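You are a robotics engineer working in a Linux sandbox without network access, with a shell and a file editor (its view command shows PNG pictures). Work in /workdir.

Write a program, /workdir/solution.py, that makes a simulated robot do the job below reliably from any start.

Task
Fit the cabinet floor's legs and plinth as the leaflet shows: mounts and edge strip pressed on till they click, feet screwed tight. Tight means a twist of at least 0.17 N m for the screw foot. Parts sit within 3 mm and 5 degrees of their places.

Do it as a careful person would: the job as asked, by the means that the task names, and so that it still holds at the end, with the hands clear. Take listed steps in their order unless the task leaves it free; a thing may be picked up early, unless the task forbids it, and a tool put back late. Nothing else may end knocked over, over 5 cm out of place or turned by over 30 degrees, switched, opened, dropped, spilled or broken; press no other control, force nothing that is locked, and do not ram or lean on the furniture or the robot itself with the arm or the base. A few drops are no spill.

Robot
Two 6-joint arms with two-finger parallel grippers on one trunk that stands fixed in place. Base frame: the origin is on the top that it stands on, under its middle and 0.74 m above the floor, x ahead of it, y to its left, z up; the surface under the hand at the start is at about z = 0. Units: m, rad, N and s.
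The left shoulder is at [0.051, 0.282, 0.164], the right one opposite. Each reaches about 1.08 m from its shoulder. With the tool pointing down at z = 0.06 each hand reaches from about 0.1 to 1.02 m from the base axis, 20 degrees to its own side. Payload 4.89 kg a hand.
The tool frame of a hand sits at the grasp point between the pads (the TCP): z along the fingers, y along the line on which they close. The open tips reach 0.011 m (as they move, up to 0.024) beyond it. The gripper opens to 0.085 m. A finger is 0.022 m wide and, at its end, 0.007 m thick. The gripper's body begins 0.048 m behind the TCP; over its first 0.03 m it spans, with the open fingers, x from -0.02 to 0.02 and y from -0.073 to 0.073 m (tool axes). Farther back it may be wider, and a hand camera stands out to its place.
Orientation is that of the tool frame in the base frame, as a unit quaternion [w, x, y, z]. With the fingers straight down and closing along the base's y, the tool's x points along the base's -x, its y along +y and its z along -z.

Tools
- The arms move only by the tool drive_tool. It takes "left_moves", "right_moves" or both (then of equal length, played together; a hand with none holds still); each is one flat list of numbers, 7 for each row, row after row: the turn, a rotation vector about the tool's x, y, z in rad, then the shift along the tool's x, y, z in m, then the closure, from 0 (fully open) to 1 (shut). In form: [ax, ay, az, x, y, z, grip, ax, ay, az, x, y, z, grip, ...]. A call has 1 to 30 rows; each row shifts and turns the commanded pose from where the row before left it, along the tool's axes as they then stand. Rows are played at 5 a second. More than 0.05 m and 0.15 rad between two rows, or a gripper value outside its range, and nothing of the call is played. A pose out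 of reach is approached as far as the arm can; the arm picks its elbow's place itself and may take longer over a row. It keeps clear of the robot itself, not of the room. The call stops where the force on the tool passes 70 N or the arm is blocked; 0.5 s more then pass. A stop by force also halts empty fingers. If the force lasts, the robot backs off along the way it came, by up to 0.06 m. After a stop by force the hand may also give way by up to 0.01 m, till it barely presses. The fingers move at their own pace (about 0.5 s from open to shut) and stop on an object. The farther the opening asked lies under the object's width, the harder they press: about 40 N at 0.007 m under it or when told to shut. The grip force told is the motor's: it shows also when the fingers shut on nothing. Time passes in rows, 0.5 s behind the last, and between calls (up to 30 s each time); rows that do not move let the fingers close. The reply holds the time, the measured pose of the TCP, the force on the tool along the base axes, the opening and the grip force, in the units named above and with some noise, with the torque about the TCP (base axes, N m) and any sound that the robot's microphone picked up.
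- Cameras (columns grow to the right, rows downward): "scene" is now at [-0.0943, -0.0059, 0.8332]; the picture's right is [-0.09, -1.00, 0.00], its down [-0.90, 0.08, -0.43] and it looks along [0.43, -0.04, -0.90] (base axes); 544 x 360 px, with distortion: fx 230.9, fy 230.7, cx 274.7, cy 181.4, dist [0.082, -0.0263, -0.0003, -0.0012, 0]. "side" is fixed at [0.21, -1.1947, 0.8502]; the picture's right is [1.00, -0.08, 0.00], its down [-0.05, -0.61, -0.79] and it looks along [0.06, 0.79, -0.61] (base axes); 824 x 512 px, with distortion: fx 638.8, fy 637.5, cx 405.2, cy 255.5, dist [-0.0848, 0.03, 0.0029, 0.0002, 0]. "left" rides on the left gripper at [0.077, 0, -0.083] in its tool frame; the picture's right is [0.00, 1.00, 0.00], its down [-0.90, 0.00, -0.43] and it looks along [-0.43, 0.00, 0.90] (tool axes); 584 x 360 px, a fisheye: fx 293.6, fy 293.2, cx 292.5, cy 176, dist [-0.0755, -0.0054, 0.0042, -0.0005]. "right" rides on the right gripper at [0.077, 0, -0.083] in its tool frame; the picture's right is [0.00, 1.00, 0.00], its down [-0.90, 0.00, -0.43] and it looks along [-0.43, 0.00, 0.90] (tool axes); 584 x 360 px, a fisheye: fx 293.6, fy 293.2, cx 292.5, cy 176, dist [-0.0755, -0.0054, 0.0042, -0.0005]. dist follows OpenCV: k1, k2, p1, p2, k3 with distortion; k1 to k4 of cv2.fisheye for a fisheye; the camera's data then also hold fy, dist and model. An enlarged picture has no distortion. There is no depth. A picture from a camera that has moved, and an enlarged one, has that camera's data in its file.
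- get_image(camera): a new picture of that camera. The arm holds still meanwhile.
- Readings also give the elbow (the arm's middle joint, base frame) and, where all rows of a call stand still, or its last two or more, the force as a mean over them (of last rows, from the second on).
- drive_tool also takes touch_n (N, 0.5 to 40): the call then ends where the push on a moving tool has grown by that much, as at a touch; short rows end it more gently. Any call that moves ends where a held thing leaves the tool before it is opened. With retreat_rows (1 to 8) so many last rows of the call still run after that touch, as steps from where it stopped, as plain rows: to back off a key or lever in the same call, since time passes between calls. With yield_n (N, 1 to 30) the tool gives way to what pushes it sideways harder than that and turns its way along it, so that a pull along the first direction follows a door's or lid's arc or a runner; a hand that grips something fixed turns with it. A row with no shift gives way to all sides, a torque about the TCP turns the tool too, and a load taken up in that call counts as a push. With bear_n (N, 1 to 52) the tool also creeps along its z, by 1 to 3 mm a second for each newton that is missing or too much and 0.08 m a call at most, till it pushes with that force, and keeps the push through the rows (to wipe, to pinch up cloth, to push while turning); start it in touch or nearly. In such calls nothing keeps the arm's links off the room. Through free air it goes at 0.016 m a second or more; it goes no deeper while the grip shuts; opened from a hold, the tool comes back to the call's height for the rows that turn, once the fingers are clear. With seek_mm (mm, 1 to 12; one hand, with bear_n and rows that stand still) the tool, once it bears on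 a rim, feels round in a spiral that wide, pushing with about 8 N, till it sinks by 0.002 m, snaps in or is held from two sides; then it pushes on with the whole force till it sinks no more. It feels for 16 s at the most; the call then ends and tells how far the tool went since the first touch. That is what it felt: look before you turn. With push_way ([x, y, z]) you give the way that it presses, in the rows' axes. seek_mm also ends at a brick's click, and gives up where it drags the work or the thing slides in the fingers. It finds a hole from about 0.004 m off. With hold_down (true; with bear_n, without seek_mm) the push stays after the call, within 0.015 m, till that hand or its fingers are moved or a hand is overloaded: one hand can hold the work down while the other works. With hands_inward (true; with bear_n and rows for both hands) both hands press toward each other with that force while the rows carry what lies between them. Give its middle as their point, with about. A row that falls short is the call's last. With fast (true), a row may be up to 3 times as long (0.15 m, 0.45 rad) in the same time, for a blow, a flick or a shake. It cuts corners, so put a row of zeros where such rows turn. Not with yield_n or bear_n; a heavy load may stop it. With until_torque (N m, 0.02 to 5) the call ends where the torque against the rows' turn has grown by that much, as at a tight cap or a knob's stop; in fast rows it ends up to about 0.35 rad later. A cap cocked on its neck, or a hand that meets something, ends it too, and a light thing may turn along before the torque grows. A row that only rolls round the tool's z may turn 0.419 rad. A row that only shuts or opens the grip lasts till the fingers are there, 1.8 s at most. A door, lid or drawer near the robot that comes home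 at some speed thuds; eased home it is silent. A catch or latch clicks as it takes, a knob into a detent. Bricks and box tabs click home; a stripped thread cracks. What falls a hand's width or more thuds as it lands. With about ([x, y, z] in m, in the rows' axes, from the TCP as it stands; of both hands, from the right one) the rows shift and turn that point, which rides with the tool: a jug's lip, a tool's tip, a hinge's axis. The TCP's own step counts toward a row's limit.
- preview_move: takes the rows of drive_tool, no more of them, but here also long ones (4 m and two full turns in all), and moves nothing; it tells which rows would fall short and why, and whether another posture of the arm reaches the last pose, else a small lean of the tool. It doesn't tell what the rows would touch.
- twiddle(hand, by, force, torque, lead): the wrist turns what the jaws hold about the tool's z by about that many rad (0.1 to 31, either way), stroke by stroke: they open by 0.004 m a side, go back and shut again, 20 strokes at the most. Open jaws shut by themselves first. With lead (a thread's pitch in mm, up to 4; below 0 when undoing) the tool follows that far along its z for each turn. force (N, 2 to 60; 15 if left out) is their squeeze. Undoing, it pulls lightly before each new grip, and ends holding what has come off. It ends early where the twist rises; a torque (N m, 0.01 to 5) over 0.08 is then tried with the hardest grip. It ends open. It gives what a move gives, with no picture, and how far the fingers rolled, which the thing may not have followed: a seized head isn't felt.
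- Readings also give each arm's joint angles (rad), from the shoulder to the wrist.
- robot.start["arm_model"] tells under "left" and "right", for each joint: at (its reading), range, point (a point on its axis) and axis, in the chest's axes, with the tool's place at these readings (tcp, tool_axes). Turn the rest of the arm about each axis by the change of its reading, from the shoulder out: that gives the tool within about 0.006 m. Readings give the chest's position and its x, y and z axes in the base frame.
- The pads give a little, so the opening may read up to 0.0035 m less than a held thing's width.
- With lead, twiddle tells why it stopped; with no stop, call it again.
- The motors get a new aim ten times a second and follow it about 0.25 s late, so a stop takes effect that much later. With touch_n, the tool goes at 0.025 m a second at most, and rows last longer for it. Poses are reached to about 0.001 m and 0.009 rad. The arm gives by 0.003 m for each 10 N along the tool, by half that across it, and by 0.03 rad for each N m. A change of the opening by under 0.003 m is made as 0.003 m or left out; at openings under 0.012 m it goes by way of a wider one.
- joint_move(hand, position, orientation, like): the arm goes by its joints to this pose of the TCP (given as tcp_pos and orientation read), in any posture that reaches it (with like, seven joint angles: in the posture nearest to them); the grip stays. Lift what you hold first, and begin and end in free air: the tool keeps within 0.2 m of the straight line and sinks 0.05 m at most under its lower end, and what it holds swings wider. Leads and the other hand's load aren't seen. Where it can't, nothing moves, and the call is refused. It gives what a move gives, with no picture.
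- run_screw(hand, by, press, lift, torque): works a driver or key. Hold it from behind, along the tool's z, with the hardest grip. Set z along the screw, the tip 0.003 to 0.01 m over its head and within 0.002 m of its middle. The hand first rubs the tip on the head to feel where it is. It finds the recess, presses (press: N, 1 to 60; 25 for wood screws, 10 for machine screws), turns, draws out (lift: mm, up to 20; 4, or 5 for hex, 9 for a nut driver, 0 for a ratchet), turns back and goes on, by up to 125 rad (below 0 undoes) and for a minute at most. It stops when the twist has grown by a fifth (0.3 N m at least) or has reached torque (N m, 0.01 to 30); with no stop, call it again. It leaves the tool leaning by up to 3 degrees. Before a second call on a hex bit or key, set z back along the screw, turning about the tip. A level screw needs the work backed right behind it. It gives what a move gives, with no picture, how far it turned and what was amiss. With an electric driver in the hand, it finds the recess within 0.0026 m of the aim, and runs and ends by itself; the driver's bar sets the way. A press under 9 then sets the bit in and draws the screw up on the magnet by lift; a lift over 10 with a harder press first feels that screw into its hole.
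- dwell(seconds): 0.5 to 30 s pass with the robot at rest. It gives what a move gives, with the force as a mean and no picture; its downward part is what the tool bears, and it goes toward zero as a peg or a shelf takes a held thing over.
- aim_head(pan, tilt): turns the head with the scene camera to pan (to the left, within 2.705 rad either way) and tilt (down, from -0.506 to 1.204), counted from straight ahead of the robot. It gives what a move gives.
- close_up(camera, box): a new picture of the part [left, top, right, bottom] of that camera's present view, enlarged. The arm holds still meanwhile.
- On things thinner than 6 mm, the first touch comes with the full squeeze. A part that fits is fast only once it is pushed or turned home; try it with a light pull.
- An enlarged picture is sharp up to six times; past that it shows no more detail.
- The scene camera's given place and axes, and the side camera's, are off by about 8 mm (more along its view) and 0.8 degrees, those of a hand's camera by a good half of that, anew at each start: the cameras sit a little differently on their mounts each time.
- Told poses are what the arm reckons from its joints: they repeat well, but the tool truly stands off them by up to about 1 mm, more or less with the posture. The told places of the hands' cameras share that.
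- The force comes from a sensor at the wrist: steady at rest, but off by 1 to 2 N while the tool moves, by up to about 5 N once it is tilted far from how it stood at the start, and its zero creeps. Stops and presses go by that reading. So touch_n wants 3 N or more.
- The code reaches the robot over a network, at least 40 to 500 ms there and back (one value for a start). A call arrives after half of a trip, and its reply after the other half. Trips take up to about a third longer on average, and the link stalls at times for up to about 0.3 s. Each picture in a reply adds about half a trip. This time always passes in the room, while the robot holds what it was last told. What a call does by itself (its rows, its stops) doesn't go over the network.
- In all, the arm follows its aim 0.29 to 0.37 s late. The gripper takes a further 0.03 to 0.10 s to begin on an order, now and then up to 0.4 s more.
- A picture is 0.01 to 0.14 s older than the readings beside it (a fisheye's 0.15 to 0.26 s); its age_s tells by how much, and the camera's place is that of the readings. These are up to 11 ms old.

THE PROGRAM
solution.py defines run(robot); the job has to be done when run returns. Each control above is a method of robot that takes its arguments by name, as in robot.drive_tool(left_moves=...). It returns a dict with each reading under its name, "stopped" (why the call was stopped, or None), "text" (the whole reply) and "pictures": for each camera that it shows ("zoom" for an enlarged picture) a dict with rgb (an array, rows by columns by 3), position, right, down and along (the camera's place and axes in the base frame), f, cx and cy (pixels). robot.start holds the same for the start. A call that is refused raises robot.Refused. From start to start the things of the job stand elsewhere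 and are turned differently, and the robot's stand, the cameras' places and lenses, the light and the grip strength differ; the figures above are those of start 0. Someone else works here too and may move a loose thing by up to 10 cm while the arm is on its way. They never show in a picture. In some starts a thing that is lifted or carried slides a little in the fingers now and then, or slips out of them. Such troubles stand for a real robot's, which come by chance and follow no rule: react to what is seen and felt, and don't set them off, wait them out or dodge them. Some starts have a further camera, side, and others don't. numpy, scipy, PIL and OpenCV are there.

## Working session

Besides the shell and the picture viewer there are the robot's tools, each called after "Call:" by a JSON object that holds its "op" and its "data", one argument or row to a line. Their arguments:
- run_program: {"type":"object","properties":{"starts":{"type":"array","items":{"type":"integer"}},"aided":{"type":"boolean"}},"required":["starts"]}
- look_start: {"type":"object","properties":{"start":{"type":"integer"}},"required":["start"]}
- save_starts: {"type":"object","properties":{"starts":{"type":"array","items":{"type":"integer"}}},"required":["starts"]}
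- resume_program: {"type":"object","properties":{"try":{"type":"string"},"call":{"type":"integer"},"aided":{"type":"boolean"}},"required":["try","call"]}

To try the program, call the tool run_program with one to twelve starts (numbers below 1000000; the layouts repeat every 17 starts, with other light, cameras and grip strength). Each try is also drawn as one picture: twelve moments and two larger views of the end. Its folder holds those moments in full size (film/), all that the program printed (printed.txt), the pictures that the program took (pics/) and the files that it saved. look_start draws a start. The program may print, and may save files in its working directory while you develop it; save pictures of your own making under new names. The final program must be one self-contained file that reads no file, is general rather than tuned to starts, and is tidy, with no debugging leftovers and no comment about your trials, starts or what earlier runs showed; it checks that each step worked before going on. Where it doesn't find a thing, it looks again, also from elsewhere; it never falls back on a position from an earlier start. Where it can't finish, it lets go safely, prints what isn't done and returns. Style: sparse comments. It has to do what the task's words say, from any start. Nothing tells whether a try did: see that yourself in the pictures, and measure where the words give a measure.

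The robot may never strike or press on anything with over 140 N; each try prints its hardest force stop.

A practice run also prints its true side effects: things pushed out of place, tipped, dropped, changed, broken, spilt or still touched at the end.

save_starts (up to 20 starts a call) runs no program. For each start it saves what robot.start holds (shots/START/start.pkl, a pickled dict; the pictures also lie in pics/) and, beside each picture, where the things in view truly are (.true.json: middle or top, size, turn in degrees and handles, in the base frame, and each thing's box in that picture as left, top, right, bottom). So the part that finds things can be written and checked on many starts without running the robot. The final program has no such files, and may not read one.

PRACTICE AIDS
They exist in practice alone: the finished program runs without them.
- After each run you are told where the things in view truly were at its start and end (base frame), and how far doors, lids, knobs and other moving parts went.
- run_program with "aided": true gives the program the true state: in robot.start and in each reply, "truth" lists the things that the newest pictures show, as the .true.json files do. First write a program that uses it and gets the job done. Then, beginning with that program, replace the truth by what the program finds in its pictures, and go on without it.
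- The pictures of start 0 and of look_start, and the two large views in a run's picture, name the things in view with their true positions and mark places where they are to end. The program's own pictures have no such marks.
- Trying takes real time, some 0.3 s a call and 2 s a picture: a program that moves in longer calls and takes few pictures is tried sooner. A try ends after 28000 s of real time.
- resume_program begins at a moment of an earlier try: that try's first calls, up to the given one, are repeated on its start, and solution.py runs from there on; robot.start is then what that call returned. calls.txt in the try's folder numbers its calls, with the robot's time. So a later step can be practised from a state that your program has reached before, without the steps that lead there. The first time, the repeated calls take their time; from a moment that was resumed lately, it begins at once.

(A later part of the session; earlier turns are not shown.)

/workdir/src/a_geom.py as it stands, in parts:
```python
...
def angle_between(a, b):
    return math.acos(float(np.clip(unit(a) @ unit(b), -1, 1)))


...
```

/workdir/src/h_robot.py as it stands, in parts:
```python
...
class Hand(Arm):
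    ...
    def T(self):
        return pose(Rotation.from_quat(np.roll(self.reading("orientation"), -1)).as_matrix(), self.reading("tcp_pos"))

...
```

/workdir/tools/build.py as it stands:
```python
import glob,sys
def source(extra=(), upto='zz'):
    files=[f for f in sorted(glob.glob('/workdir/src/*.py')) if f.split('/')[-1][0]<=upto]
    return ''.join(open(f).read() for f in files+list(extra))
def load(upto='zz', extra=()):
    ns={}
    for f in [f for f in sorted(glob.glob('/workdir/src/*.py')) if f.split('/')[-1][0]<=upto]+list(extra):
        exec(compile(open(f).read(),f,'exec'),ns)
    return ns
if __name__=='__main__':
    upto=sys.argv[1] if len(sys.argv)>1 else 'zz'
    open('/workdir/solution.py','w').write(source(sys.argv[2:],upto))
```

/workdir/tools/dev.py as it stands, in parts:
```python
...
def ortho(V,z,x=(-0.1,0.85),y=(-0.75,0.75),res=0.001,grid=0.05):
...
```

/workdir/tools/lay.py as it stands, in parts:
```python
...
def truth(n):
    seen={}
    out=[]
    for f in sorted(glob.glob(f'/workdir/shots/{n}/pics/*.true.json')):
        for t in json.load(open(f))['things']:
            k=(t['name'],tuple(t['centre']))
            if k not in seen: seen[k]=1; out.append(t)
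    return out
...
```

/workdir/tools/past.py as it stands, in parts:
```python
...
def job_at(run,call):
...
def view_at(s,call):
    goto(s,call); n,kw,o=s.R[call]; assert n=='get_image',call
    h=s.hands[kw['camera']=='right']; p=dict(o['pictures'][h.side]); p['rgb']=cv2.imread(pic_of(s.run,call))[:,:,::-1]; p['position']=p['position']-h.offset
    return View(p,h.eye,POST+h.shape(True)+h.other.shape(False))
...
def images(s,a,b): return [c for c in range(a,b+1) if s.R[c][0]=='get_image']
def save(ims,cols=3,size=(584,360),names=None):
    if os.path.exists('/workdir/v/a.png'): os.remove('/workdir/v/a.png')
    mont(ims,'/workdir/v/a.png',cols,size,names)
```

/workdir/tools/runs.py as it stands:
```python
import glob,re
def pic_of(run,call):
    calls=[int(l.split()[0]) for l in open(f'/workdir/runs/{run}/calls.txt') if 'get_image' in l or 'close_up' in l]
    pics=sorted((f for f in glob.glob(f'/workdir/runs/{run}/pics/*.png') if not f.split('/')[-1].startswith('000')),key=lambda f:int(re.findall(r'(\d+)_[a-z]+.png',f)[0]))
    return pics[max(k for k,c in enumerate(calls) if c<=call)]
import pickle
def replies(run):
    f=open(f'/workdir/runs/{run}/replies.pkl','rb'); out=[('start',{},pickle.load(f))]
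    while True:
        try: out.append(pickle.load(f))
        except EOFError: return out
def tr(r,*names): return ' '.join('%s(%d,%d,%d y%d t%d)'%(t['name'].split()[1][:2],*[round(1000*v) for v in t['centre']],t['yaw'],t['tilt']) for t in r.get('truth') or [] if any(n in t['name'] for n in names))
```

View /workdir/runs/033_start2/film.png

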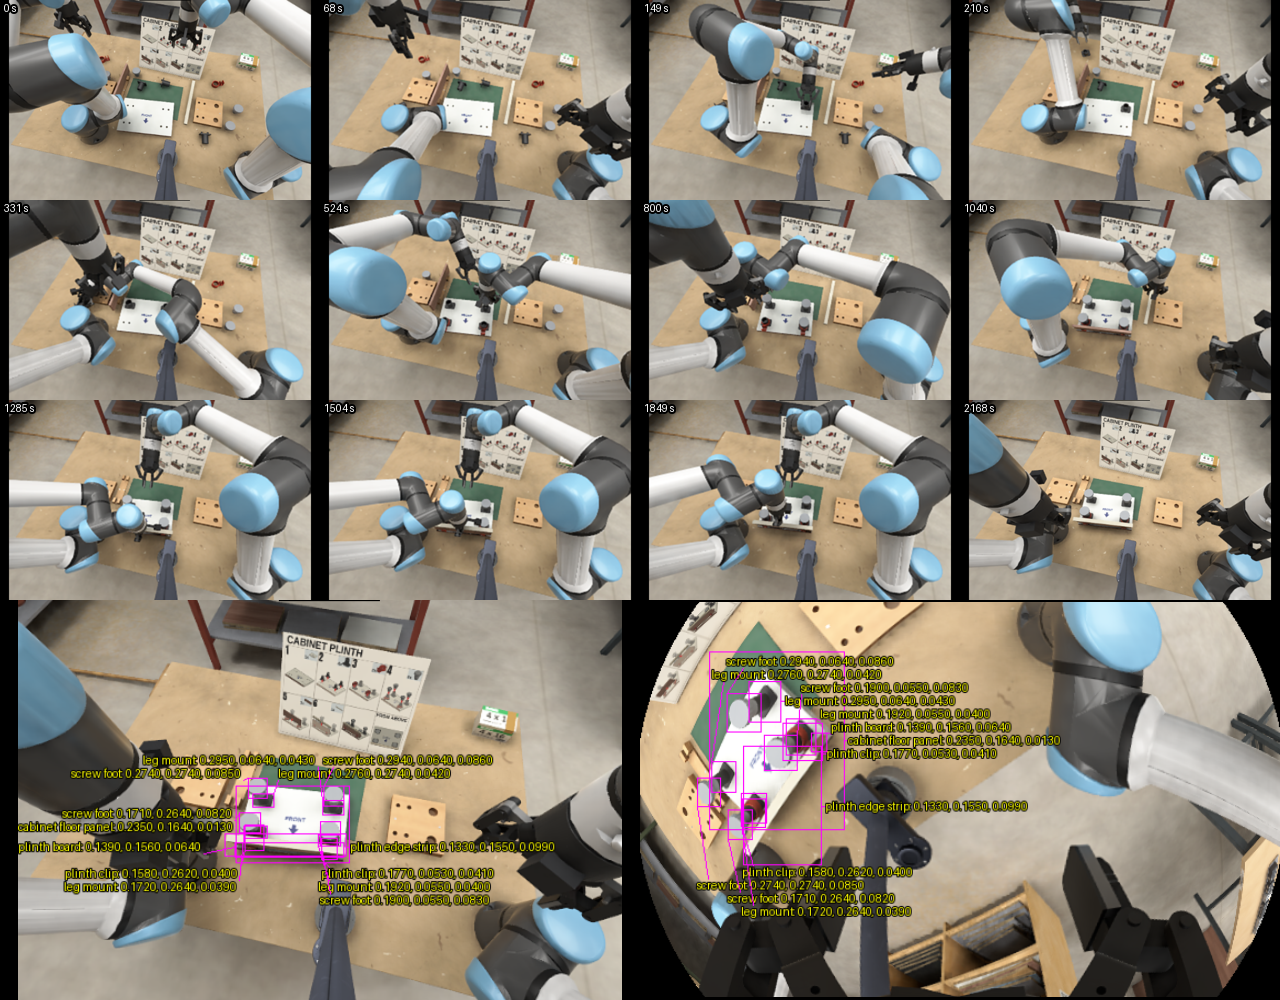

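```bash
cd /workdir; cat tools/past.py tools/dev.py tools/lay.py | head -150; cat src/i_survey.py
```

```text
"""job_at(run, call): the program's model at the last checkpoint before a call; view_at(job, call): that call's picture."""
import sys,glob,os; sys.path[:0]=['/workdir/tools']
from dev import *
import build as _b; NS=_b.load(); globals().update(NS)
from runs import replies, pic_of
import dev; dev.__dict__.update(NS); KINDS.update({k:NS[v.name.upper()] for k,v in KINDS.items()})
class Fake:
    Refused=Exception
    def __init__(s,R): s.start=R[0][2]
def job_at(run,call):
    R=replies(run); s=Job(Fake(R)); s.R,s.run=R,run
    cks=[int(f.split('_')[-1][:-4]) for f in glob.glob(f'/workdir/runs/{run}/ck_*.pkl')]
    ck=pickle.load(open(f'/workdir/runs/{run}/ck_{max([c for c in cks if c<=call] or [min(cks)])}.pkl','rb'))
    s.things=[Thing(NS[k],T,sc) for k,T,sc in ck['things']]; s.panel=s.of(PANEL)[0]
    s.top,s.fixtures=Solid(*ck['top']),[Solid(*f) for f in ck['fixtures']]
    for k,(i,k.place,k.done,k.turned) in ((k,v) for k,v in zip(s.slots,ck['slots'])): k.part=None if i is None else s.things[i]
    for h,v in zip(s.hands,ck['hands']): h.eye.T,h.eye.tone,h.opening,_=v
    goto(s,call); return s
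def goto(s,call):
    for n,kw,o in s.R[max(1,call-30):call+1]:
        if n!='get_image': s.state.update(o)
def view_at(s,call):
    goto(s,call); n,kw,o=s.R[call]; assert n=='get_image',call
    h=s.hands[kw['camera']=='right']; p=dict(o['pictures'][h.side]); p['rgb']=cv2.imread(pic_of(s.run,call))[:,:,::-1]; p['position']=p['position']-h.offset
    return View(p,h.eye,POST+h.shape(True)+h.other.shape(False))
def truth_at(s,call,kind):
    for c in range(call,0,-1):
        t=[t for t in true_things(s.R[c][2].get('truth') or []) if t.kind is kind]
        if t: return t
def images(s,a,b): return [c for c in range(a,b+1) if s.R[c][0]=='get_image']
def save(ims,cols=3,size=(584,360),names=None):
    if os.path.exists('/workdir/v/a.png'): os.remove('/workdir/v/a.png')
    mont(ims,'/workdir/v/a.png',cols,size,names)
import sys,os; sys.path[:0]=['/workdir/tools']
from data import *
from mont import mont
import build; globals().update(build.load())
from lay import truth
KINDS={'cabinet':PANEL,'leg mount':MOUNT,'plinth clip':CLIP,'screw foot':FOOT,'plinth board':BOARD,'plinth edge':STRIP}
def true_things(tr):
    out=[]
    for t in tr:
        for k,K in KINDS.items():
            if t['name'].startswith(k):
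                T=flat_pose(*t['centre'],math.radians(t['yaw']))@pose(tipped(t['tilt']))@shift(*-K.middle)
                if not any(o.kind is K and np.linalg.norm(o.centre()-t['centre'])<0.012 for o in out): out.append(Thing(K,T))
    return out
def robot_mask(arms,q,side,gap=FULL_GAP):
    out=[capsule((0,0,0),(-0.1,0,0.85),0.045),capsule((0,0,0.01),(0,0,0.08),0.05)]
    for s,a in arms.items():
        T,links=a.links(q[s])
        out+=[capsule(p[0],r[0],rad*0.85) for p,r,rad in links[:9 if s!=side else 6]]+[capsule(a.shoulder*(1,1,0.1),a.shoulder,0.065)]
        b=ROUGH_HAND if s!=side else hand_balls(gap)
        out+=[Solid(T[0]@shift(*r[:3]),(0,0,0),grow=r[3]) for r in b if r[0]<0.04 or s!=side]
    return out
def survey_views(n,d):
    st=pickle.load(open(f'/workdir/shots/{n%17}/start.pkl','rb')); arms={s:Arm(s,st) for s in('left','right')}; eyes={s:Eye() for s in arms}
    V=[View(p,eyes[p['side']],robot_mask(arms,p['q'],p['side'])) for p in d['views']]
    for v,p in zip(V,d['views']): v.tag=p['tag']
    return V,eyes
def draw(v,things,others=(),z=1,mask=True):
    im=np.clip(v.rgb,0,255); 
    if mask: im=im*(1-(1-v.open[...,None])*np.array([0.5,0.5,0]))+(1-v.open[...,None])*np.array([0,0,50])
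    im=cv2.resize(np.clip(im,0,255).astype(np.uint8),None,fx=z,fy=z,interpolation=cv2.INTER_CUBIC)
    for t in things:
        pts,n=outline(t,v,list(others)+[s for o in things if o is not t for s in o.solids()])
        for u in (v.project(pts)+0.5)*z-0.5: cv2.circle(im,np.int32(u*8),7,(0,255,0) if t.kind.colour in('dark','red','brown') else (255,0,255),-1,cv2.LINE_AA,3)
    return im
def calibrated(n,d):
    st=pickle.load(open(f'/workdir/shots/{n%17}/start.pkl','rb')); arms={s:Arm(s,st) for s in('left','right')}; eyes={s:Eye() for s in arms}
    for s,T in pickle.load(open('/workdir/exp/eyes.pkl','rb'))[n].items(): eyes[s].T=T
    V=[View(p,eyes[p['side']],robot_mask(arms,p['q'],p['side'])) for p in d['views']]
    for v,p in zip(V,d['views']): v.tag=p['tag']
    return V
def ortho(V,z,x=(-0.1,0.85),y=(-0.75,0.75),res=0.001,grid=0.05):
    gy,gx=np.meshgrid(np.arange(y[1],y[0],-res),np.arange(x[1],x[0],-res)); P=np.dstack([gx,gy,0*gx+z]); acc=0; W=1e-9
    for v in V:
        uv=v.project(P); w=sample(v.open,uv)*(0.4/np.linalg.norm(P-v.T[:3,3],axis=2))**12*((v.T[2,3]-z)/np.linalg.norm(P-v.T[:3,3],axis=2))**20
        acc=acc+sample(v.rgb,uv)*w[...,None]; W=W+w[...,None]
    im=(acc/W).astype(np.uint8)
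    if grid:
        for a in np.arange(math.ceil(x[0]/grid)*grid,x[1],grid):
            r=int(round((x[1]-a)/res)); im[min(r,len(im)-1),::4]=(0,0,255); cv2.putText(im,'%d'%round(a*1000),(0,r),0,0.35,(0,0,255))
        for b in np.arange(math.ceil(y[0]/grid)*grid,y[1],grid):
            c=int(round((y[1]-b)/res)); im[::4,min(c,im.shape[1]-1)]=(0,0,255); cv2.putText(im,'%d'%round(b*1000),(c,10),0,0.35,(0,0,255))
    return im
def plan_picture(V,things,bench=None,res=0.0025,x=(-0.1,0.85),y=(-0.85,0.85)):
    im=ortho(V,0.02,x,y,res,0); px=lambda p: np.int32(np.column_stack([(y[1]-p[:,1])/res,(x[1]-p[:,0])/res]))
    if bench is not None: cv2.polylines(im,[cv2.convexHull(px(bench.corners()))],True,(255,255,0))
    for t in things:
        for c in t.kind.corners: cv2.polylines(im,[cv2.convexHull(px(apply(t.T,c)))],True,(255,0,255))
        cv2.putText(im,t.kind.name[:2]+('%d'%(100*t.score) if hasattr(t,'score') else ''),px(t.centre()[None])[0]+(8,-8),0,0.4,(0,0,255))
    return im
import json,glob,pickle,sys
import numpy as np
def truth(n):
    seen={}
    out=[]
    for f in sorted(glob.glob(f'/workdir/shots/{n}/pics/*.true.json')):
        for t in json.load(open(f))['things']:
            k=(t['name'],tuple(t['centre']))
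            if k not in seen: seen[k]=1; out.append(t)
    return out
if __name__=='__main__':
    for n in range(17):
        T=truth(n); s=pickle.load(open(f'/workdir/shots/{n}/start.pkl','rb'))
        print(n,list(s['pictures']),s['left_tcp_pos'],s['right_tcp_pos'])
        for nm in sorted({t['name'] for t in T}):
            print('   ',nm[:14].ljust(14),' '.join('(%d,%d,%d y%d t%d)'%(*[round(1000*v) for v in t['centre']],t['yaw'],t['tilt']) for t in T if t['name']==nm))


# ---------------------------------------------------------------- getting to know the bench

LOOSE = np.array([0.02, 0.02, 0.06, 0.006, 0.006, 0.0015])
SURE = 0.72


class Bench(Rig):
    def of(self, kind):
        return [t for t in self.things if t.kind is kind]

    def overview(self, hand, x, y, height=0.48):
        along = unit(-Z + 0.8 * (0.38 - x) * X * (x < 0.38))
        q = hand.solve(pose(frame(along, np.cross(along, -Y)), (x, hand.sign * y, height)) @ inv(CAMERA))[0]
        if hand.clearance(q, self.solids(hand), hand.balls())[0] > 0.02:
            try:
                self.travel(hand, q)
                self.note(hand.picture())
            except NoWay:
                pass

    def missing(self, kind):
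        return kind.count - len(self.of(kind))

    def gather(self, kind, least=SURE):
        """Adds the things of a kind that the recent views show; returns the doubtful ones."""
        found = find(kind, self.views, self.top, self.things, self.missing(kind)) if self.missing(kind) else []
        self.things += [t for t in found[:self.missing(kind)] if t.score > least]
        return [t for t in found if t.score <= least]

    def blind_spot(self, near, tried):
        """The place on the bench that the recent views show worst, by preference near a given one."""
        grid = level_grid((0.36, 0, 0.02), 0.04, (10, 20)).reshape(-1, 3)
        solids = self.blockers() + self.fixtures + POST + [s for hand in self.hands for s in hand.base()]
        grid = grid[(self.top.distance(grid) < -0.02) & (gaps(solids, grid) > -0.003)]
        seen = np.zeros(len(grid))
        for view in self.views:
            far = np.linalg.norm(grid - view.T[:3, 3], axis=1)
            clear = sample(view.open, view.project(grid)) * ~hidden(grid + 0.01 * Z, view.T[:3, 3], solids)
            seen += clear * above((view.T[2, 3] - 0.02) / far, 0.6, 0.1) * np.minimum(0.4 / far, 1) ** 2
        want = np.maximum(1.2 - seen, 0.02) * np.exp(-np.linalg.norm(grid - near, axis=1) / 0.25)
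        close = np.exp(-np.linalg.norm(grid[:, None] - np.vstack([grid, *tried]), axis=2) ** 2 / 0.08 ** 2)
        return grid[(close[:, :len(grid)] @ want / (1 + 5 * close[:, len(grid):].sum(1))).argmax()]

    def search(self, kind, near=(0.3, 0, 0), looks=12):
        """Looks about until all things of a kind are known."""
        tried = []
        for _ in range(looks):
            doubtful = self.gather(kind)
            if not self.missing(kind):
                return True
            places = [t.centre() for t in doubtful if t.score > 0.45
                      and sum(np.linalg.norm(t.centre() - p) < 0.04 for p in tried) < 2]
            tried.append(places[0] if places else self.blind_spot(near, tried))
            close = [v for v in self.views if np.linalg.norm(v.T[:3, 3] - tried[-1]) < 0.35]
            self.look(tried[-1], (0.2 if places else 0.3) + kind.radius, unlike=close)
        self.gather(kind, SURE - 0.1)
        return not self.missing(kind)

    def survey(self):
        # Until the tall things are known, the hands stay high and the shoulders do not swing outward.
        self.fixtures = [box(2, 2, (0, 0.07)), box((0.42, 1), 0.6, (0, 0.28))]
        limits = [hand.low[0] for hand in self.hands]
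        for hand in self.hands:
            hand.low[0] = min(hand.q[0] - 0.05, -0.3)
            hand.move(moved(hand.T, Z * max(0.38 - hand.T[2, 3], 0.02)), 0.045, 0)
        for least, *places in ((0.8, (0.43, 0.33), (0.25, 0.1)), (0.8, (0.55, 0.12), (0.36, 0.22, 0.6)),
                               (0.62, (0.3, -0.05), (0.55, 0.4))):
            for hand in sorted(self.hands, key=lambda h: -h.sign * h.T[1, 3]):
                for place in places:
                    self.overview(hand, *place)
            self.top = find_bench(self.views)
            for kind in PANEL, BOARD, LEAFLET:
                self.gather(kind, least if kind is LEAFLET else 0.62)
            if len(self.things) == 3:
                break
        if not self.of(PANEL):
            raise Setback("the panel was not found")
        self.panel = self.of(PANEL)[0]
        self.face_front()
        self.fixtures = [s.at(t.T) for kind, solids in ((BOARD, STAND), (LEAFLET, PROP)) for t in self.of(kind) for s in solids]
        self.fixtures.append(box(2, 2, (0, 0.07)))
        for hand, limit in zip(self.hands, limits):
            hand.low[0] = limit
        for hand in sorted(self.hands, key=lambda h: h.sign * h.T[1, 3]):
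            self.circle_panel(hand)
            self.overview(hand, 0.6, 0.45, 0.45)
            self.overview(hand, 0.28, 0.64, 0.45)
        self.fixtures.pop()
        self.calibrate()
        for kind, least in (BLOCK, 0.55), (MOUNT, SURE), (STRIP, SURE), (CLIP, SURE), (FOOT, SURE), (CARTON, 0.5):
            self.gather(kind, least)
        for kind in BOARD, STRIP, MOUNT, CLIP, FOOT:
            self.search(kind, looks=4)

    def face_front(self):
        """Turns the panel's frame so that the printed arrow points along its -y."""
        arrow = level_grid((0, -0.032, 0), 0.004, (3, 4)).reshape(-1, 3)
        blue = [sum((sample(v.colour("blue"), uv) * sample(v.open, uv)).sum()
                    for v in self.views for uv in [v.project(apply(self.panel.T, arrow * side))]) for side in (1, -1)]
        if blue[1] > blue[0]:
            self.panel.T = self.panel.T @ spin(math.pi)

    def circle_panel(self, hand):
        """Pictures of the panel with the wrist rolled and leaning, which show how the camera sits."""
        centre = self.panel.T[:3, 3]
        places = [centre + (x, y, z) for z in (0.19, 0.24, 0.3) for x, y in ((0, 0), (0.05, 0), (0.05, -0.06 * hand.sign))]
        postures = np.repeat(hand.solve([pose(frame(-Z, Y), p) for p in places])[:, None], 15, 1)
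        postures[..., 5] = np.linspace(-2.1, 2.1, 15)
        free = hand.clearance(postures.reshape(-1, 6), self.solids(hand), hand.balls()).reshape(-1, 15).min(1) > 0.015
        if free.any():
            postures = postures[free][0][::1 if hand.q[5] < 0 else -1]
            self.travel(hand, postures[0], postures[3::3])
            self.note(hand.picture())
            for _ in range(2):
                hand.roll((postures[0] - postures[7])[5] * hand.sign, rest=2)
                self.note(hand.picture())
        leaning = LOOK_TURNS[LOOK_TURNS[:, 2, 2] > -0.8]
        for _ in range(1 if free.any() else 3):
            self.look(centre + 0.06 * Z, 0.22, [hand], self.views[-2:], turns=leaning)

    def calibrate(self):
        eyes = [hand.eye for hand in self.hands]
        for reach in 0.014, 0.004:
            fit([self.panel], self.views, self.blockers([self.panel]), LOOSE, reach, eyes=eyes)
            for view in self.views:
                view.mask()
        self.top = find_bench(self.views)
        for board in self.of(BOARD):
            fit([board], facing_views(board, self.views), self.blockers([board]), LOOSE)
```

```bash
cd /workdir && cat > exp/m1.py <<'E'
import sys; sys.path[:0]=['/workdir/tools']
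from past import *
ims=[]
for run in '031_start2','031_start9','031_start3':
    s=job_at(run,100)
    V=[view_at(s,c) for c in images(s,1,75)]
    tr=[t for t in truth(int(run.split('start')[1])%17) if 'panel' in t['name']][0]; print(tr)
    print(run,len(V),np.round(s.panel.T,3), math.degrees(angle_between(s.up,Z)))
    c=s.panel.T[:3,3]
    ims.append(ortho(V,0.003,(c[0]-0.25,c[0]+0.3),(c[1]-0.275,c[1]+0.275),0.001))
save(ims,3,(550,550))
E
OMP_NUM_THREADS=1 python exp/m1.py; python tools/lay.py | grep cabinet | cat -n
```

```text
{'name': 'cabinet floor panel', 'centre': [0.199, 0.16, 0.012], 'size': [0.3, 0.2, 0.018], 'yaw': -84.0, 'tilt': 1, 'foot_top_z': [0.0, 0.023], 'box': [4, -109, 182, 77]}
031_start2 25 [[ 0.098  0.995 -0.024  0.198]
 [-0.995  0.098 -0.003  0.16 ]
 [-0.001  0.024  1.     0.021]
 [ 0.     0.     0.     1.   ]] 1.3657896478686373
{'name': 'cabinet floor panel', 'centre': [0.213, -0.012, 0.012], 'size': [0.3, 0.2, 0.018], 'yaw': -95.0, 'tilt': 2, 'foot_top_z': [0.0, 0.024], 'box': [18, -120, 235, 39]}
031_start9 27 [[-0.091  0.996 -0.02   0.213]
 [-0.996 -0.091  0.005 -0.011]
 [ 0.003  0.02   1.     0.02 ]
 [ 0.     0.     0.     1.   ]] 1.1753018865863516
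{'name': 'cabinet floor panel', 'centre': [0.33, -0.15, 0.012], 'size': [0.3, 0.2, 0.018], 'yaw': -90.0, 'tilt': 0, 'foot_top_z': [0.003, 0.021], 'box': [21, -119, 283, 75]}
031_start3 25 [[-0.003  1.     0.     0.33 ]
 [-1.    -0.003  0.    -0.149]
 [ 0.    -0.     1.     0.021]
 [ 0.     0.     0.     1.   ]] 0.029607470619924716
     1	    cabinet floor  (275,-49,12 y-8 t0)
     2	    cabinet floor  (228,-171,12 y-13 t0)
     3	    cabinet floor  (199,160,12 y-84 t1)
     4	    cabinet floor  (330,-150,12 y-90 t0)
     5	    cabinet floor  (283,-95,12 y176 t0)
     6	    cabinet floor  (330,50,12 y-90 t0)
     7	    cabinet floor  (304,-64,12 y91 t0)
     8	    cabinet floor  (310,-110,12 y-170 t0)
     9	    cabinet floor  (330,-50,12 y-90 t0)
    10	    cabinet floor  (213,-12,12 y-95 t2)
    11	    cabinet floor  (349,-161,12 y101 t0)
    12	    cabinet floor  (296,13,12 y9 t0)
    13	    cabinet floor  (330,150,12 y-90 t0)
    14	    cabinet floor  (261,-12,12 y-180 t0)
    15	    cabinet floor  (247,-74,12 y-28 t0)
    16	    cabinet floor  (332,142,12 y0 t0)
    17	    cabinet floor  (287,15,12 y-2 t0)
```

View /workdir/v/a.png

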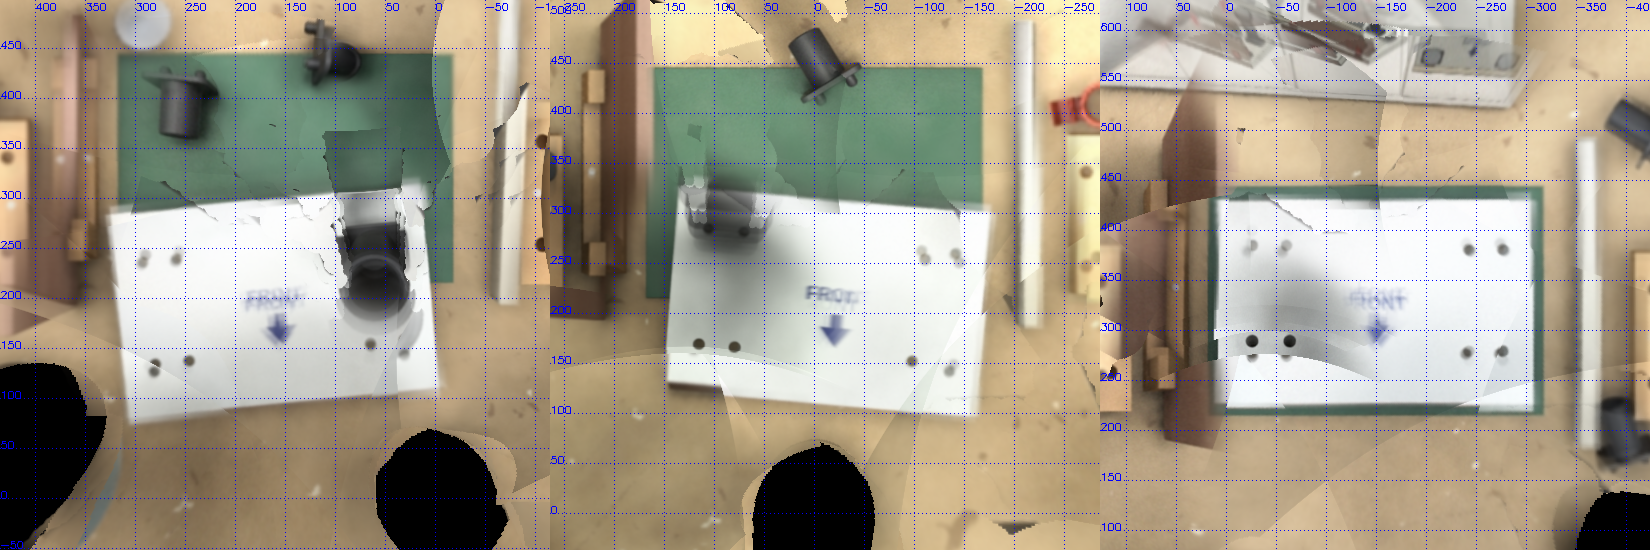

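```bash
cd /workdir && cat src/h_robot.py src/k_carry.py; cat exp/dbg.py
```

```text
# ---------------------------------------------------------------- moving the hands

class Setback(Exception):
    """A step went wrong; the job can go on after a fresh look."""


class NoWay(Setback):
    pass


GIVE = np.array([0.00015, 0.00015, 0.0003])
POST = [capsule((0, 0, 0), (-0.1, 0, 0.85), 0.048), capsule((0, 0, 0), (0, 0, 0.06), 0.058)]
ROOM = POST + [box(3, 3, (-1, 0)), box((-1, -0.38), 3, (0, 2))]


class Hand(Arm):
    def __init__(self, side, robot, state):
        super().__init__(side, state)
        self.side, self.robot, self.state = side, robot, state
        self.eye, self.opening = Eye(), FULL_GAP
        self.load = self.hold = self.origin = self.other = self.aim = self.exit = None
        self.tare, self.failures = np.zeros((2, 3)), []
        self.offset = state["pictures"][side]["position"] - (self.T @ CAMERA)[:3, 3]

    def reading(self, name):
        return np.array(self.state[f"{self.side}_{name}"], float)

    @property
    def T(self):
        return pose(Rotation.from_quat(np.roll(self.reading("orientation"), -1)).as_matrix(), self.reading("tcp_pos"))

    @property
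    def q(self):
        return np.delete(self.reading("joint angles"), 2)

    @property
    def gap(self):
        return float(self.reading("finger_gap"))

    def balls(self):
        if self.load:
            return np.vstack([hand_balls(self.gap), self.load.kind.balls(self.hold)])
        return hand_balls(self.opening)

    def occupied(self, q):
        """The solids of the arm and of what it holds."""
        return self.body(q) + ([s.at(self.tool(q) @ self.hold) for s in self.load.kind.solids] if self.load else [])

    def base(self):
        return [capsule(self.shoulder * (1, 1, 0.1), self.shoulder + 0.012 * Z, 0.076)]

    def listen(self, reply):
        """Counts the sounds of push fits: a part snaps or clicks as it takes and pops as it comes loose."""
        words = re.findall(r"[a-z]+", str(reply.get("heard") or ""))
        self.state["snaps"] += words.count("snap") + words.count("click")
        self.state["pops"] += words.count("pop")
        return reply

    def rows(self, steps, **options):
        """Plays turns and shifts in the tool's axes; returns why they were cut short, if they were."""
        grip = float(np.clip(1 - self.opening / FULL_GAP, 0, 1))
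        for first in range(0, len(steps), 30):
            moves = [float(v) for step in steps[first:first + 30] for v in (*step, grip)]
            reply = self.listen(self.robot.drive_tool(**{self.side + "_moves": moves}, **options))
            self.state.update(reply)
            if self.load:
                self.load.T = self.T @ self.hold
            if reply["stopped"]:
                return reply["stopped"]
        return None

    def play(self, poses, rest=0, **options):
        steps = [inv(a) @ b for a, b in zip([self.T] + poses, poses)]
        return self.rows([(*rotvec(s[:3, :3]), *s[:3, 3]) for s in steps] + [np.zeros(6)] * rest, **options)

    def follow(self, poses, rest=2):
        stopped = self.play(poses, rest)
        if stopped:
            raise Setback(f"the {self.side} arm was held up ({stopped})")

    def move(self, T, step=0.03, rest=2):
        self.follow(line(self.T, T, step, 0.12), rest)

    def feel(self, T, force=5, step=0.004):
        """Goes straight toward a pose and tells whether something was touched on the way."""
        return bool(self.play(line(self.T, T, step, 0.05), touch_n=force))

    def roll(self, angle, step=0.41, rest=0, **options):
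        n = math.ceil(abs(angle) / step)
        return self.rows([(0, 0, angle / max(n, 1), 0, 0, 0)] * n + [np.zeros(6)] * rest, **options)

    def grip(self, opening, rows=1):
        self.opening = min(opening, FULL_GAP)
        self.rows([np.zeros(6)] * rows)

    def leave(self):
        """Backs out of a tight place."""
        way_out, self.exit = self.exit, None
        self.follow(line(self.T, way_out, 0.02, 0.12))

    def dropped(self):
        return self.gap < self.opening + 0.002

    def push(self):
        """The force on the tool, in its own axes."""
        return self.T[:3, :3].T @ (self.reading("force") - self.tare[0])

    def press(self, force, way, rows=5, **options):
        return self.rows([np.zeros(6)] * rows, bear_n=force, push_way=(self.T[:3, :3].T @ way).tolist(), **options)

    def zero(self):
        self.tare = np.array([self.reading("force"), self.reading("torque")])

    def twist(self):
        """The torque against a roll of the tool."""
        return (self.tare[1] - self.reading("torque")) @ self.T[:3, 2]

    def relax(self):
        """Takes back the arm's spring, so that the hand stays where it is but no longer pushes."""
        for _ in range(3):
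            if np.linalg.norm(self.push()) < 3:
                break
            self.rows([(0, 0, 0, *self.push() * GIVE / 2)] * 2 + [np.zeros(6)] * 2)

    def shape(self, own):
        """Capsules that cover the arm in a picture, its own camera's or the other's."""
        T, links = self.links(self.q)
        balls = [b for b in hand_balls(self.gap) if b[0] < 0.04 or not own] if own or self.load else ROUGH_HAND
        return ([capsule(a[0], b[0], 0.85 * r) for a, b, r in links[:6 if own else None]]
                + [capsule(self.shoulder * (1, 1, 0.05), self.shoulder, 0.07)]
                + [Solid(self.T @ shift(*b[:3]), (0, 0, 0), grow=b[3]) for b in balls])

    def picture(self):
        """A view taken at rest, placed where the arm's own readings put the camera."""
        for _ in range(3):
            picture = self.listen(self.robot.get_image(camera=self.side))["pictures"][self.side]
            picture = dict(picture, position=picture["position"] - self.offset)
            view = View(picture, self.eye, POST + self.shape(True) + self.other.shape(False))
            dist, angle = apart(view.told, self.T @ CAMERA)
            if dist < 0.0012 and angle < 0.006:
                break
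            self.rows([np.zeros(6)] * 2)
        return view


def look_turns():
    ways = [-Z] + [math.sin(lean) * heading(k * math.pi / 4) - math.cos(lean) * Z for lean in (0.42, 0.8) for k in range(8)]
    return np.array([frame(way, np.cross(way, X + 0.1 * Y)) @ rot(Z * k * math.pi / 4) for way in ways for k in range(8)])


LOOK_TURNS = look_turns()


class Rig:
    """Both arms among the things on the bench."""

    def __init__(self, robot):
        self.state = dict(robot.start, snaps=0, pops=0)
        self.hands = [Hand(side, robot, self.state) for side in ("left", "right")]
        self.hands[0].other, self.hands[1].other = self.hands[::-1]
        self.things, self.fixtures, self.views = [], [], []

    def solids(self, hand, but=()):
        things = [t for t in self.things if t not in but and t is not hand.load]
        return ROOM + self.fixtures + hand.other.base() + [s for t in things for s in t.solids()]

    def blockers(self, but=()):
        return [s for t in self.things if t not in but for s in t.solids()]

    def drive(self, hand, q):
        if np.abs(q - hand.q).max() < 0.01:
            return True
        path = hand.route(hand.q, q, self.solids(hand) + hand.other.occupied(hand.other.q), hand.balls())
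        if path:
            hand.follow(hand.trace(path))
        return bool(path)

    def park(self, hand, taken=()):
        """Folds an arm up, clear of the solids that are given."""
        parks = np.array([(turn, lift, bend, lift + bend, math.pi / 2, np.clip(hand.q[5], -1.6, 1.6))
                          for lift, bend in ((-0.7, 1.75), (-0.3, 1.5)) for turn in np.arange(-1.8, 1.7, 0.3)])
        solids = self.solids(hand)
        room = hand.clearance(parks, solids + list(taken) + hand.other.occupied(hand.other.q), hand.balls())
        parks = parks[(room > 0.025) & (parks[:, 0] >= hand.low[0])]
        effort = np.abs(parks[:, 0] - hand.q[0]) + 0.7 * np.abs(parks[:, 0] + 0.5) + parks[:, 1]
        sweeps = hand.q + (parks[:, None] - hand.q) * np.linspace(0.2, 1, 9)[:, None]
        sweeps[..., 1:] = parks[:, None, 1:]
        blocked = hand.clearance(sweeps.reshape(-1, 6), solids, hand.balls()).reshape(-1, 9).min(1) < 0
        return any(self.drive(hand, parks[k]) for k in np.argsort(effort + 10 * blocked)[:4])

    def make_room(self, hand, postures, may_stay=True):
        """Gets the other arm clear of these postures."""
        other, taken = hand.other, [s for q in postures for s in hand.occupied(q)]
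        if other.load:
            return hand.clearance(postures, other.occupied(other.q), hand.balls()).min() > 0.02
        return may_stay and other.clearance(other.q, taken, other.balls())[0] > 0.025 or self.park(other, taken)

    def travel(self, hand, q, later=()):
        needed = [q, *later]
        for second_try in False, True:
            if second_try and not self.park(hand):
                break
            between = [hand.q + (q - hand.q) * t for t in (0.3, 0.5, 0.7)]
            if self.make_room(hand, needed + between) or self.make_room(hand, needed):
                if self.drive(hand, q) or self.make_room(hand, needed, False) and self.drive(hand, q):
                    return
        raise NoWay(f"the {hand.side} arm found no free way")

    def vantages(self, hand, point, distance, solids, turns=LOOK_TURNS, lowest=0.55):
        """Free postures whose camera faces a point, with the camera's direction from the point."""
        T = np.tile(np.eye(4), (len(turns), 1, 1))
        back = -turns @ CAMERA[:3, 2]
        T[:, :3, :3], T[:, :3, 3] = turns, point + distance * back - turns @ CAMERA[:3, 3]
        q = hand.solve(T)
        free = (hand.clearance(q, solids, hand.balls()) > 0.018) & (back[:, 2] > lowest)
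        return q[free], back[free]

    def look(self, point, distance, hands=None, unlike=(), but=(), turns=LOOK_TURNS):
        """A picture of a point from the handiest free place, if possible not from where other views were taken."""
        options = []
        for hand in hands or self.hands:
            solids = self.solids(hand) + (hand.other.occupied(hand.other.q) if hand.other.load else [])
            for far in distance, distance + 0.08:
                for q, back in zip(*self.vantages(hand, point, far, solids, turns)):
                    near = min([angle_between(back, v.T[:3, 3] - point) for v in unlike], default=1)
                    effort = np.abs((q - hand.q) * (1, 1, 0.8, 0.6, 0.6, 0.5)).sum()
                    options.append((effort + 8 * (far - distance) + 8 * max(0.6 - near, 0) + 3 * (1 - back[2]), hand, q))
        tries = 0
        for _, hand, q in sorted(options, key=lambda o: o[0]):
            around = point + ring(0.02, 0.015, 4)
            camera = (hand.tool(q) @ CAMERA)[:3, 3]
            screens = self.solids(hand, but) + hand.body(q, False)[:6] + hand.other.body(hand.other.q)[:99 if hand.other.load else 0]
            if hidden(around, camera, screens).sum() > 1:
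                continue
            try:
                self.travel(hand, q)
                return self.note(hand.picture())
            except NoWay:
                tries += 1
                if tries > 2:
                    break
        return None

    def go(self, hand, T, later=()):
        postures = hand.solve([T, *later])
        if np.isnan(postures).any():
            raise NoWay(f"a pose is out of the {hand.side} arm's reach")
        self.travel(hand, postures[0], postures[1:])

    def note(self, view):
        self.views.append(view)
        return view


# ---------------------------------------------------------------- picking up and setting down

SQUEEZE = 0.008
IN_HAND = np.array([0.01, 0.08, 0.08, 0.003, 0.003, 0.0005])


class Carrier(Planner):
    def __init__(self, robot):
        super().__init__(robot)
        self.last_seen = {}

    def lose(self, thing, where):
        self.things.remove(thing)
        self.last_seen[thing.kind], self.views = where * (1, 1, 0), []

    def inspect(self, thing, view):
        """Checks a resting thing against a new picture and corrects its pose."""
        known = [t for t in self.things if t is not thing]
        seen = alone = refine(thing, [view], self.top, known)
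        if thing.views:
            seen = refine(thing, [view] + thing.views[:4], self.top, known)
        if seen is alone or seen.score < SURE - 0.07 or seen.backing < max(0.5, alone.backing - 0.12):
            if alone.score < SURE:
                return self.review(thing, [view])
            seen = alone
        thing.T, thing.views = seen.T, seen.views

    def review(self, thing, views):
        """Works out afresh, from two close views, how a thing lies."""
        for _ in range(2 - len(views)):
            views += filter(None, [self.look(thing.centre(), 0.17 + thing.kind.radius, unlike=views, but=[thing])])
        seen = identify(thing.kind, views, self.top, [t for t in self.things if t is not thing], thing.T)
        if seen.score < SURE - 0.1:
            self.lose(thing, thing.centre())
            raise Setback(f"a {thing.kind.name} is not where it was")
        thing.T, thing.views = seen.T, seen.views

    def fits(self, hand, T, but):
        return hand.clearance(hand.solve(T), self.solids(hand, but), hand_balls(hand.gap))[0] > -0.0005

    def take(self, move):
        """Picks a thing up; False if it lies otherwise than the move was planned for."""
        hand, thing = move.hand, move.thing
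        planned = thing.T @ move.grasp
        stand_off = planned @ shift(z=-STAND_OFF), [planned, moved(planned, Z * LIFT)]
        hand.opening, hand.aim = move.opening, planned
        self.go(hand, *stand_off)
        self.inspect(thing, hand.picture())
        T = thing.T @ move.grasp
        dist, angle = apart(planned, T)
        if dist > 0.012 or angle > 0.2 or not self.fits(hand, T, [thing]):
            hand.aim = None
            return False
        self.go(hand, *stand_off)
        self.views, thing.views = [], []
        self.close_on(hand, thing, T, move.width)
        hand.load, hand.origin, hand.aim, hand.exit = thing, thing.T, move.target @ move.grasp, moved(T, Z * LIFT)
        hand.leave()
        return True

    def close_on(self, hand, thing, T, width):
        """Moves in from a stand-off and grips."""
        hand.exit, opening = hand.T, hand.opening
        hand.move(T @ shift(z=-0.05))
        if hand.feel(T, 6) and apart(hand.T, T)[0] > 0.002:
            raise Setback(f"the fingers met something on the way to a {thing.kind.name}")
        hand.zero()
        hand.grip(width - SQUEEZE)
        if abs(hand.gap - width + 0.001) > 0.0035:
            hand.grip(opening)
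            raise Setback(f"a {thing.kind.name} was not gripped well")
        hand.hold = inv(hand.T) @ thing.T

    def watch(self, hand):
        """The hands that see a held thing, once the other one has gone to see it from the side."""
        other, thing = hand.other, hand.load
        postures = hand.solve([hand.T, hand.exit, hand.T @ shift(z=-STAND_OFF), moved(hand.T, Z * -0.04)])
        solids = self.solids(other) + [s for q in postures if not np.isnan(q[0]) for s in hand.occupied(q)]
        screens = self.solids(other, [thing]) + hand.shape(False)
        pts = apply(thing.T, np.vstack(thing.kind.corners))
        pts, options = pts[::1 + len(pts) // 20], []
        for extra in 0, 0.08, 0.16:
            q, back = self.vantages(other, thing.centre(), 0.21 + 0.7 * thing.kind.radius + extra, solids, lowest=0.3)
            cameras = other.links(q)[0] @ CAMERA
            unseen = hidden(np.tile(pts, (len(q), 1)), np.repeat(cameras[:, :3, 3], len(pts), 0), screens)
            ahead = (pts - cameras[:, None, :3, 3]) @ cameras[:, :3, :3]
            unseen = (unseen.reshape(-1, len(pts)) | (ahead[..., 1] > 0.15 * ahead[..., 2])).mean(1)
            effort = np.abs((q - other.q) * (1, 1, 0.8, 0.6, 0.6, 0.5)).sum(1)
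            options += zip(6 * unseen - 3 * np.abs(back @ hand.T[:3, 1]) + 0.1 * effort + 8 * extra, q)
        return [hand] + [other] * any(self.drive(other, q) for _, q in sorted(options, key=lambda o: o[0])[:3])

    def check_hold(self, hand, views):
        """Measures how the thing sits between the fingers, in which it may have turned or slid down."""
        thing, T = hand.load, hand.T
        if hand.dropped():
            raise Setback(f"a {thing.kind.name} slipped out")
        axes, long = frame(T[:3, 1], thing.T[:3, 2] + 0.01 * T[:3, 2]), thing.kind.radius > 0.1
        spread, turn = ([0.01, 0.03, 0.04, 0.001, 0.002, 0.0005], 0.05) if long else (IN_HAND, 0.2)
        down = T[:3, :3].T @ -Z * (1, 0, 1)
        blockers, best = self.blockers([thing]), (0.35, thing.T)
        for angle, drop in [(a, d) for a in (0, turn, -turn) for d in (0, 0.006, -0.006, 0.012)]:
            trial = Thing(thing.kind, T @ pose(rot(Y * angle), drop * down) @ hand.hold)
            score = support(fit([trial], views, blockers, spread, 0.005, axes))
            best = max(best, (score - 0.05 * bool(angle) - 14 * abs(drop), trial.T), key=lambda b: b[0])
            if best[0] > 0.7:
                break
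        thing.T, hand.hold = best[1], inv(T) @ best[1]
        return best[0]

    def let_go(self, hand):
        hand.grip(hand.opening + SQUEEZE + 0.01, 2)
        hand.load, hand.aim, hand.exit = None, None, hand.T @ shift(z=-STAND_OFF)
        hand.leave()

    def set_down(self, hand, target):
        thing, T = hand.load, target @ inv(hand.hold)
        self.go(hand, moved(T, Z * LIFT), [T])
        self.check_hold(hand, [hand.picture()])
        T = target @ inv(hand.hold)
        if not self.fits(hand, T, []):
            T = moved(hand.T, Z * -LIFT)
        hand.exit = hand.T
        hand.move(moved(T, Z * 0.03))
        hand.zero()
        hand.feel(moved(T, Z * -0.006), 4, 0.003)
        hand.relax()
        self.let_go(hand)
        thing.T = moved(target, (thing.centre() - apply(target, thing.kind.middle)) * (1, 1, 0))
        self.inspect(thing, self.note(hand.picture()))

    def recover(self):
        """Brings the hands back into free air, empty."""
        for hand in self.hands:
            if hand.aim is not None:
                hand.failures, hand.aim = hand.failures + [hand.aim], None
            if hand.load and hand.dropped():
                self.lose(hand.load, hand.T[:3, 3])
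                hand.load = None
            if not hand.load and hand.gap > hand.opening + 0.0015:
                hand.grip(hand.gap + 0.008, 2)
            if hand.exit is not None:
                hand.relax()
                hand.leave()
        for hand in self.hands:
            if hand.load:
                self.set_down(hand, self.refuge(hand))

    def refuge(self, hand):
        """A pose on the bench in which the hand can leave what it holds; failing that, the one it came from."""
        kind = hand.load.kind
        poses = self.free_poses(hand.load, kind.stable if kind.radius > 0.05 else kind.rests[:5]) + [hand.origin]
        T = np.array(poses) @ inv(hand.hold)
        cost = awkwardness(T) + self.tightness(hand, T, LIFT, self.solids(hand), hand.gap + 0.008)
        cost[-1] = -1 if kind is BOARD else min(cost[-1], 99)
        return poses[cost.argmin()]


# ================================================================ development only
import time, traceback, pickle
LOG = open('log.txt', 'w')
def log(*a): print('%5.0f' % Spy.now, '#%d' % Spy.calls, *a, file=LOG, flush=True)
mm = lambda v: '(' + ','.join('%.1f' % (1000 * x) for x in np.atleast_1d(v)) + ')'
dg = lambda a: '%.1f' % math.degrees(a)
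NAMES = {'panel': 'cabinet', 'mount': 'leg mount', 'clip': 'plinth clip', 'foot': 'screw foot', 'board': 'plinth board', 'strip': 'plinth edge'}
REC = open('replies.pkl', 'wb')
def bare(r): return {**r, 'pictures': {k: {a: b for a, b in p.items() if a != 'rgb'} for k, p in (r.get('pictures') or {}).items()}}
class Spy:
    now, calls, truth, last = 0.0, 0, [], ''
    def __init__(s, r): s.r, s.start, s.Refused = r, r.start, r.Refused
    def __getattr__(s, name):
        def call(**kw):
            out = getattr(s.r, name)(**kw); Spy.calls += 1; Spy.now = out.get('time', Spy.now)
            if name == 'get_image': Spy.truth = (Spy.truth if Spy.last == name else []) + (out.get('truth') or [])
            Spy.last = name; pickle.dump((name, kw, bare(out)), REC); REC.flush()
            if name == 'get_image' and out.get('heard'): log('     HEARD', out['heard'])
            if name == 'drive_tool':
                side = 'left' if 'left_moves' in kw else 'right'; opt = {k: v for k, v in kw.items() if 'moves' not in k and k != 'push_way'}
                if out.get('heard') or opt or out['stopped']:
                    log('    ', side[0], opt, len(kw[side + '_moves']) // 7, 'p', mm(out[side + '_tcp_pos']), 'F', out[side + '_force'], 'T', out[side + '_torque'], 'gap', out[side + '_finger_gap'], 'q5', out[side + '_joint angles'][6], 'HEARD ' + str(out['heard']) if out.get('heard') else '', (out['stopped'] or '')[:110])
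            return out
        return call
def err(t):
    c = [u for u in Spy.truth if u['name'].startswith(NAMES.get(t.kind.name, '?'))]
    if not c: return 'at ' + mm(t.centre())
    u = min(c, key=lambda u: np.linalg.norm(u['centre'] - t.centre()))
    T = flat_pose(0, 0, 0, math.radians(u['yaw'])) @ pose(tipped(u.get('tilt', 0)))
    yaw = wrap(yaw_of(t.T) - math.radians(u['yaw']), math.pi) if t.kind.period else 0
    return 'err %s yaw %s tilt %s/%s' % (mm(t.centre() - u['centre']), dg(yaw), dg(angle_between(t.T[:3, 2], Z)), u.get('tilt', 0))
def spy(cls, name, show):
    old = getattr(cls, name)
    def new(s, *a, **k):
        t = time.process_time()
        try: out = old(s, *a, **k)
        except Setback as e: log(name, 'SETBACK', e); raise
        text = show(s, out, *a, **k)
        if text: log(name, text, '[%.1fs]' % (time.process_time() - t) if time.process_time() - t > 2 else '')
        return out
    setattr(cls, name, new)
ln = lambda T: round(math.degrees(angle_between(T[:3, 2], -Z)))
spy(Job, 'survey', lambda s, o: ' '.join('%s%d%s' % (t.kind.name[:2], 100 * t.score, mm(t.centre()).replace('.0', '')) for t in s.things))
spy(Job, 'next_move', lambda s, m, *a: 'NONE' if not m else '%s %s %s cost %.1f w%d lean %d,%d %s to %s' % (m.hand.side, m.thing.kind.name, mm(m.thing.centre()), m.cost, 1000 * m.width, ln(m.thing.T @ m.grasp), ln(m.target @ m.grasp), 'FINAL' if m.final else 'detour', mm(m.target[:3, 3])))
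spy(Job, 'inspect', lambda s, o, t, v: err(t))
spy(Job, 'take', lambda s, o, m: '%s gap %.1f' % (o, 1000 * m.hand.gap))
spy(Job, 'check_hold', lambda s, o, h, v: '%.2f %s hold %s' % (o, err(h.load), mm(inv(h.hold)[:3, 3])))
spy(Job, 'follow_panel', lambda s, o, v: '%s %s at %s %s' % (o, err(s.panel), mm(s.panel.T[:3, 3]), dg(yaw_of(s.panel.T))))
spy(Job, 'track_plinth', lambda s, o, v: '%.2f %s off %s lean %s' % (o, err(s.slots[-2].part), mm(s.slots[-2].place[:3, 3] - PLINTH), dg(-math.asin(s.slots[-2].place[1, 2]))))
spy(Job, 'relatch', lambda s, o, slot: '%s loose %d' % (mm(slot.part.centre()), s.unsnapped()))
spy(Job, 'press_strip', lambda s, o: 'loose %d' % s.unsnapped())
spy(Job, 'lower', lambda s, o, *a: mm(o))
spy(Job, 'search', lambda s, o, k, *a, **kw: '' if o and not a else '%s %s' % (k.name, o))
spy(Job, 'look', lambda s, o, p, *a, **k: '%s %s' % (mm(p), bool(o)))
spy(Job, 'watch', lambda s, o, h: 'none' if len(o) < 2 else 'from %s in tool' % mm(inv(h.T)[:3, :3] @ ((o[1].T @ CAMERA)[:3, 3] - h.load.centre())))
spy(Job, 'stroke', lambda s, o, h, slot, a: '%s turned %.1f' % (o, slot.turned))
for _n in 'click_in', 'slide_on', 'drop_in', 'cap': spy(Job, _n, lambda s, o, h, slot: '%s h %s' % (o, mm(s.height(h, slot))))
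def checkpoint(s):
    sol = lambda o: (o.T, o.half, o.corner, o.grow)
    pickle.dump(dict(things=[(t.kind.name.upper(), t.T, t.score) for t in s.things], top=sol(s.top), fixtures=[sol(f) for f in s.fixtures],
        slots=[(s.things.index(k.part) if k.part else None, k.place, k.done, k.turned) for k in s.slots], start=FIRST,
        hands=[(h.eye.T, h.eye.tone, h.opening, None) for h in s.hands], state=bare(s.state), calls=Spy.calls), open('ck_%d.pkl' % Spy.calls, 'wb'))
def restore(s, ck):
    s.things = [Thing(globals()[k], T, sc) for k, T, sc in ck['things']]; s.panel = s.of(PANEL)[0]
    s.top, s.fixtures = Solid(*ck['top']), [Solid(*f) for f in ck['fixtures']]; s.state.update(ck['state']); Spy.calls = ck['calls']
    for k, (i, k.place, k.done, k.turned) in ((k, v) for k, v in zip(s.slots, ck['slots'])): k.part = None if i is None else s.things[i]
    if 'home' in ck: s.state.update(snaps=ck['home'], pops=0)
    for h, v in zip(s.hands, ck['hands']): h.eye.T, h.eye.tone, h.opening, _ = v
spy(Job, 'fill', lambda s, o, slot: '======== %s %s loose %d' % (slot.kind.name, o, s.unsnapped()))
def truth_line(): 
    seen = {}
    for t in Spy.truth:
        if any(k in t['name'] for k in ('clip', 'board', 'panel', 'mount', 'strip')): seen[(t['name'].split()[1][:2], *[round(1000 * v) for v in t['centre']])] = t['tilt']
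    return ' '.join('%s(%d,%d,%d t%d)' % (*k, v) for k, v in seen.items())
spy(Job, 'check', lambda s, o, slot: checkpoint(s) or '')
spy(Job, 'true_up', lambda s, o: '%s %s' % (s.upright, truth_line()))
spy(Job, 'straighten', lambda s, o, h: 'F %s h %s' % (np.round(s.panel.T[:3, :3].T @ (h.reading('force') - h.tare[0]), 1), mm((inv(s.panel.T) @ h.T @ h.hold)[:3, 3] - PLINTH)))
spy(Job, 'review', lambda s, o, t, v: err(t))
spy(Job, 'track', lambda s, o, v: '')
spy(Job, 'screw', lambda s, o, v: '')
spy(Job, 'finish', lambda s, o: 'loose %d' % s.unsnapped())
spy(Job, 'recover', lambda s, o: '')
spy(Job, 'seat', lambda s, o, *a: '')
_run = run
def run(robot):
    global FIRST
    robot = Spy(robot); FIRST = robot.start
    if robot.start.get('time', 0) > 1:
        ck = pickle.load(open(open('/workdir/exp/resume.txt').read().strip(), 'rb')); FIRST = robot.start = ck['start']
        Job.survey = lambda s: restore(s, ck); _c = Job.check; c0 = ck['calls']
        Job.check = lambda s, slot: Spy.calls > c0 and _c(s, slot)
    pickle.dump(bare(robot.start), REC)
    try: _run(robot)
    except Exception: log(traceback.format_exc()); print(traceback.format_exc()[-600:])
    log('cpu', time.process_time())
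```

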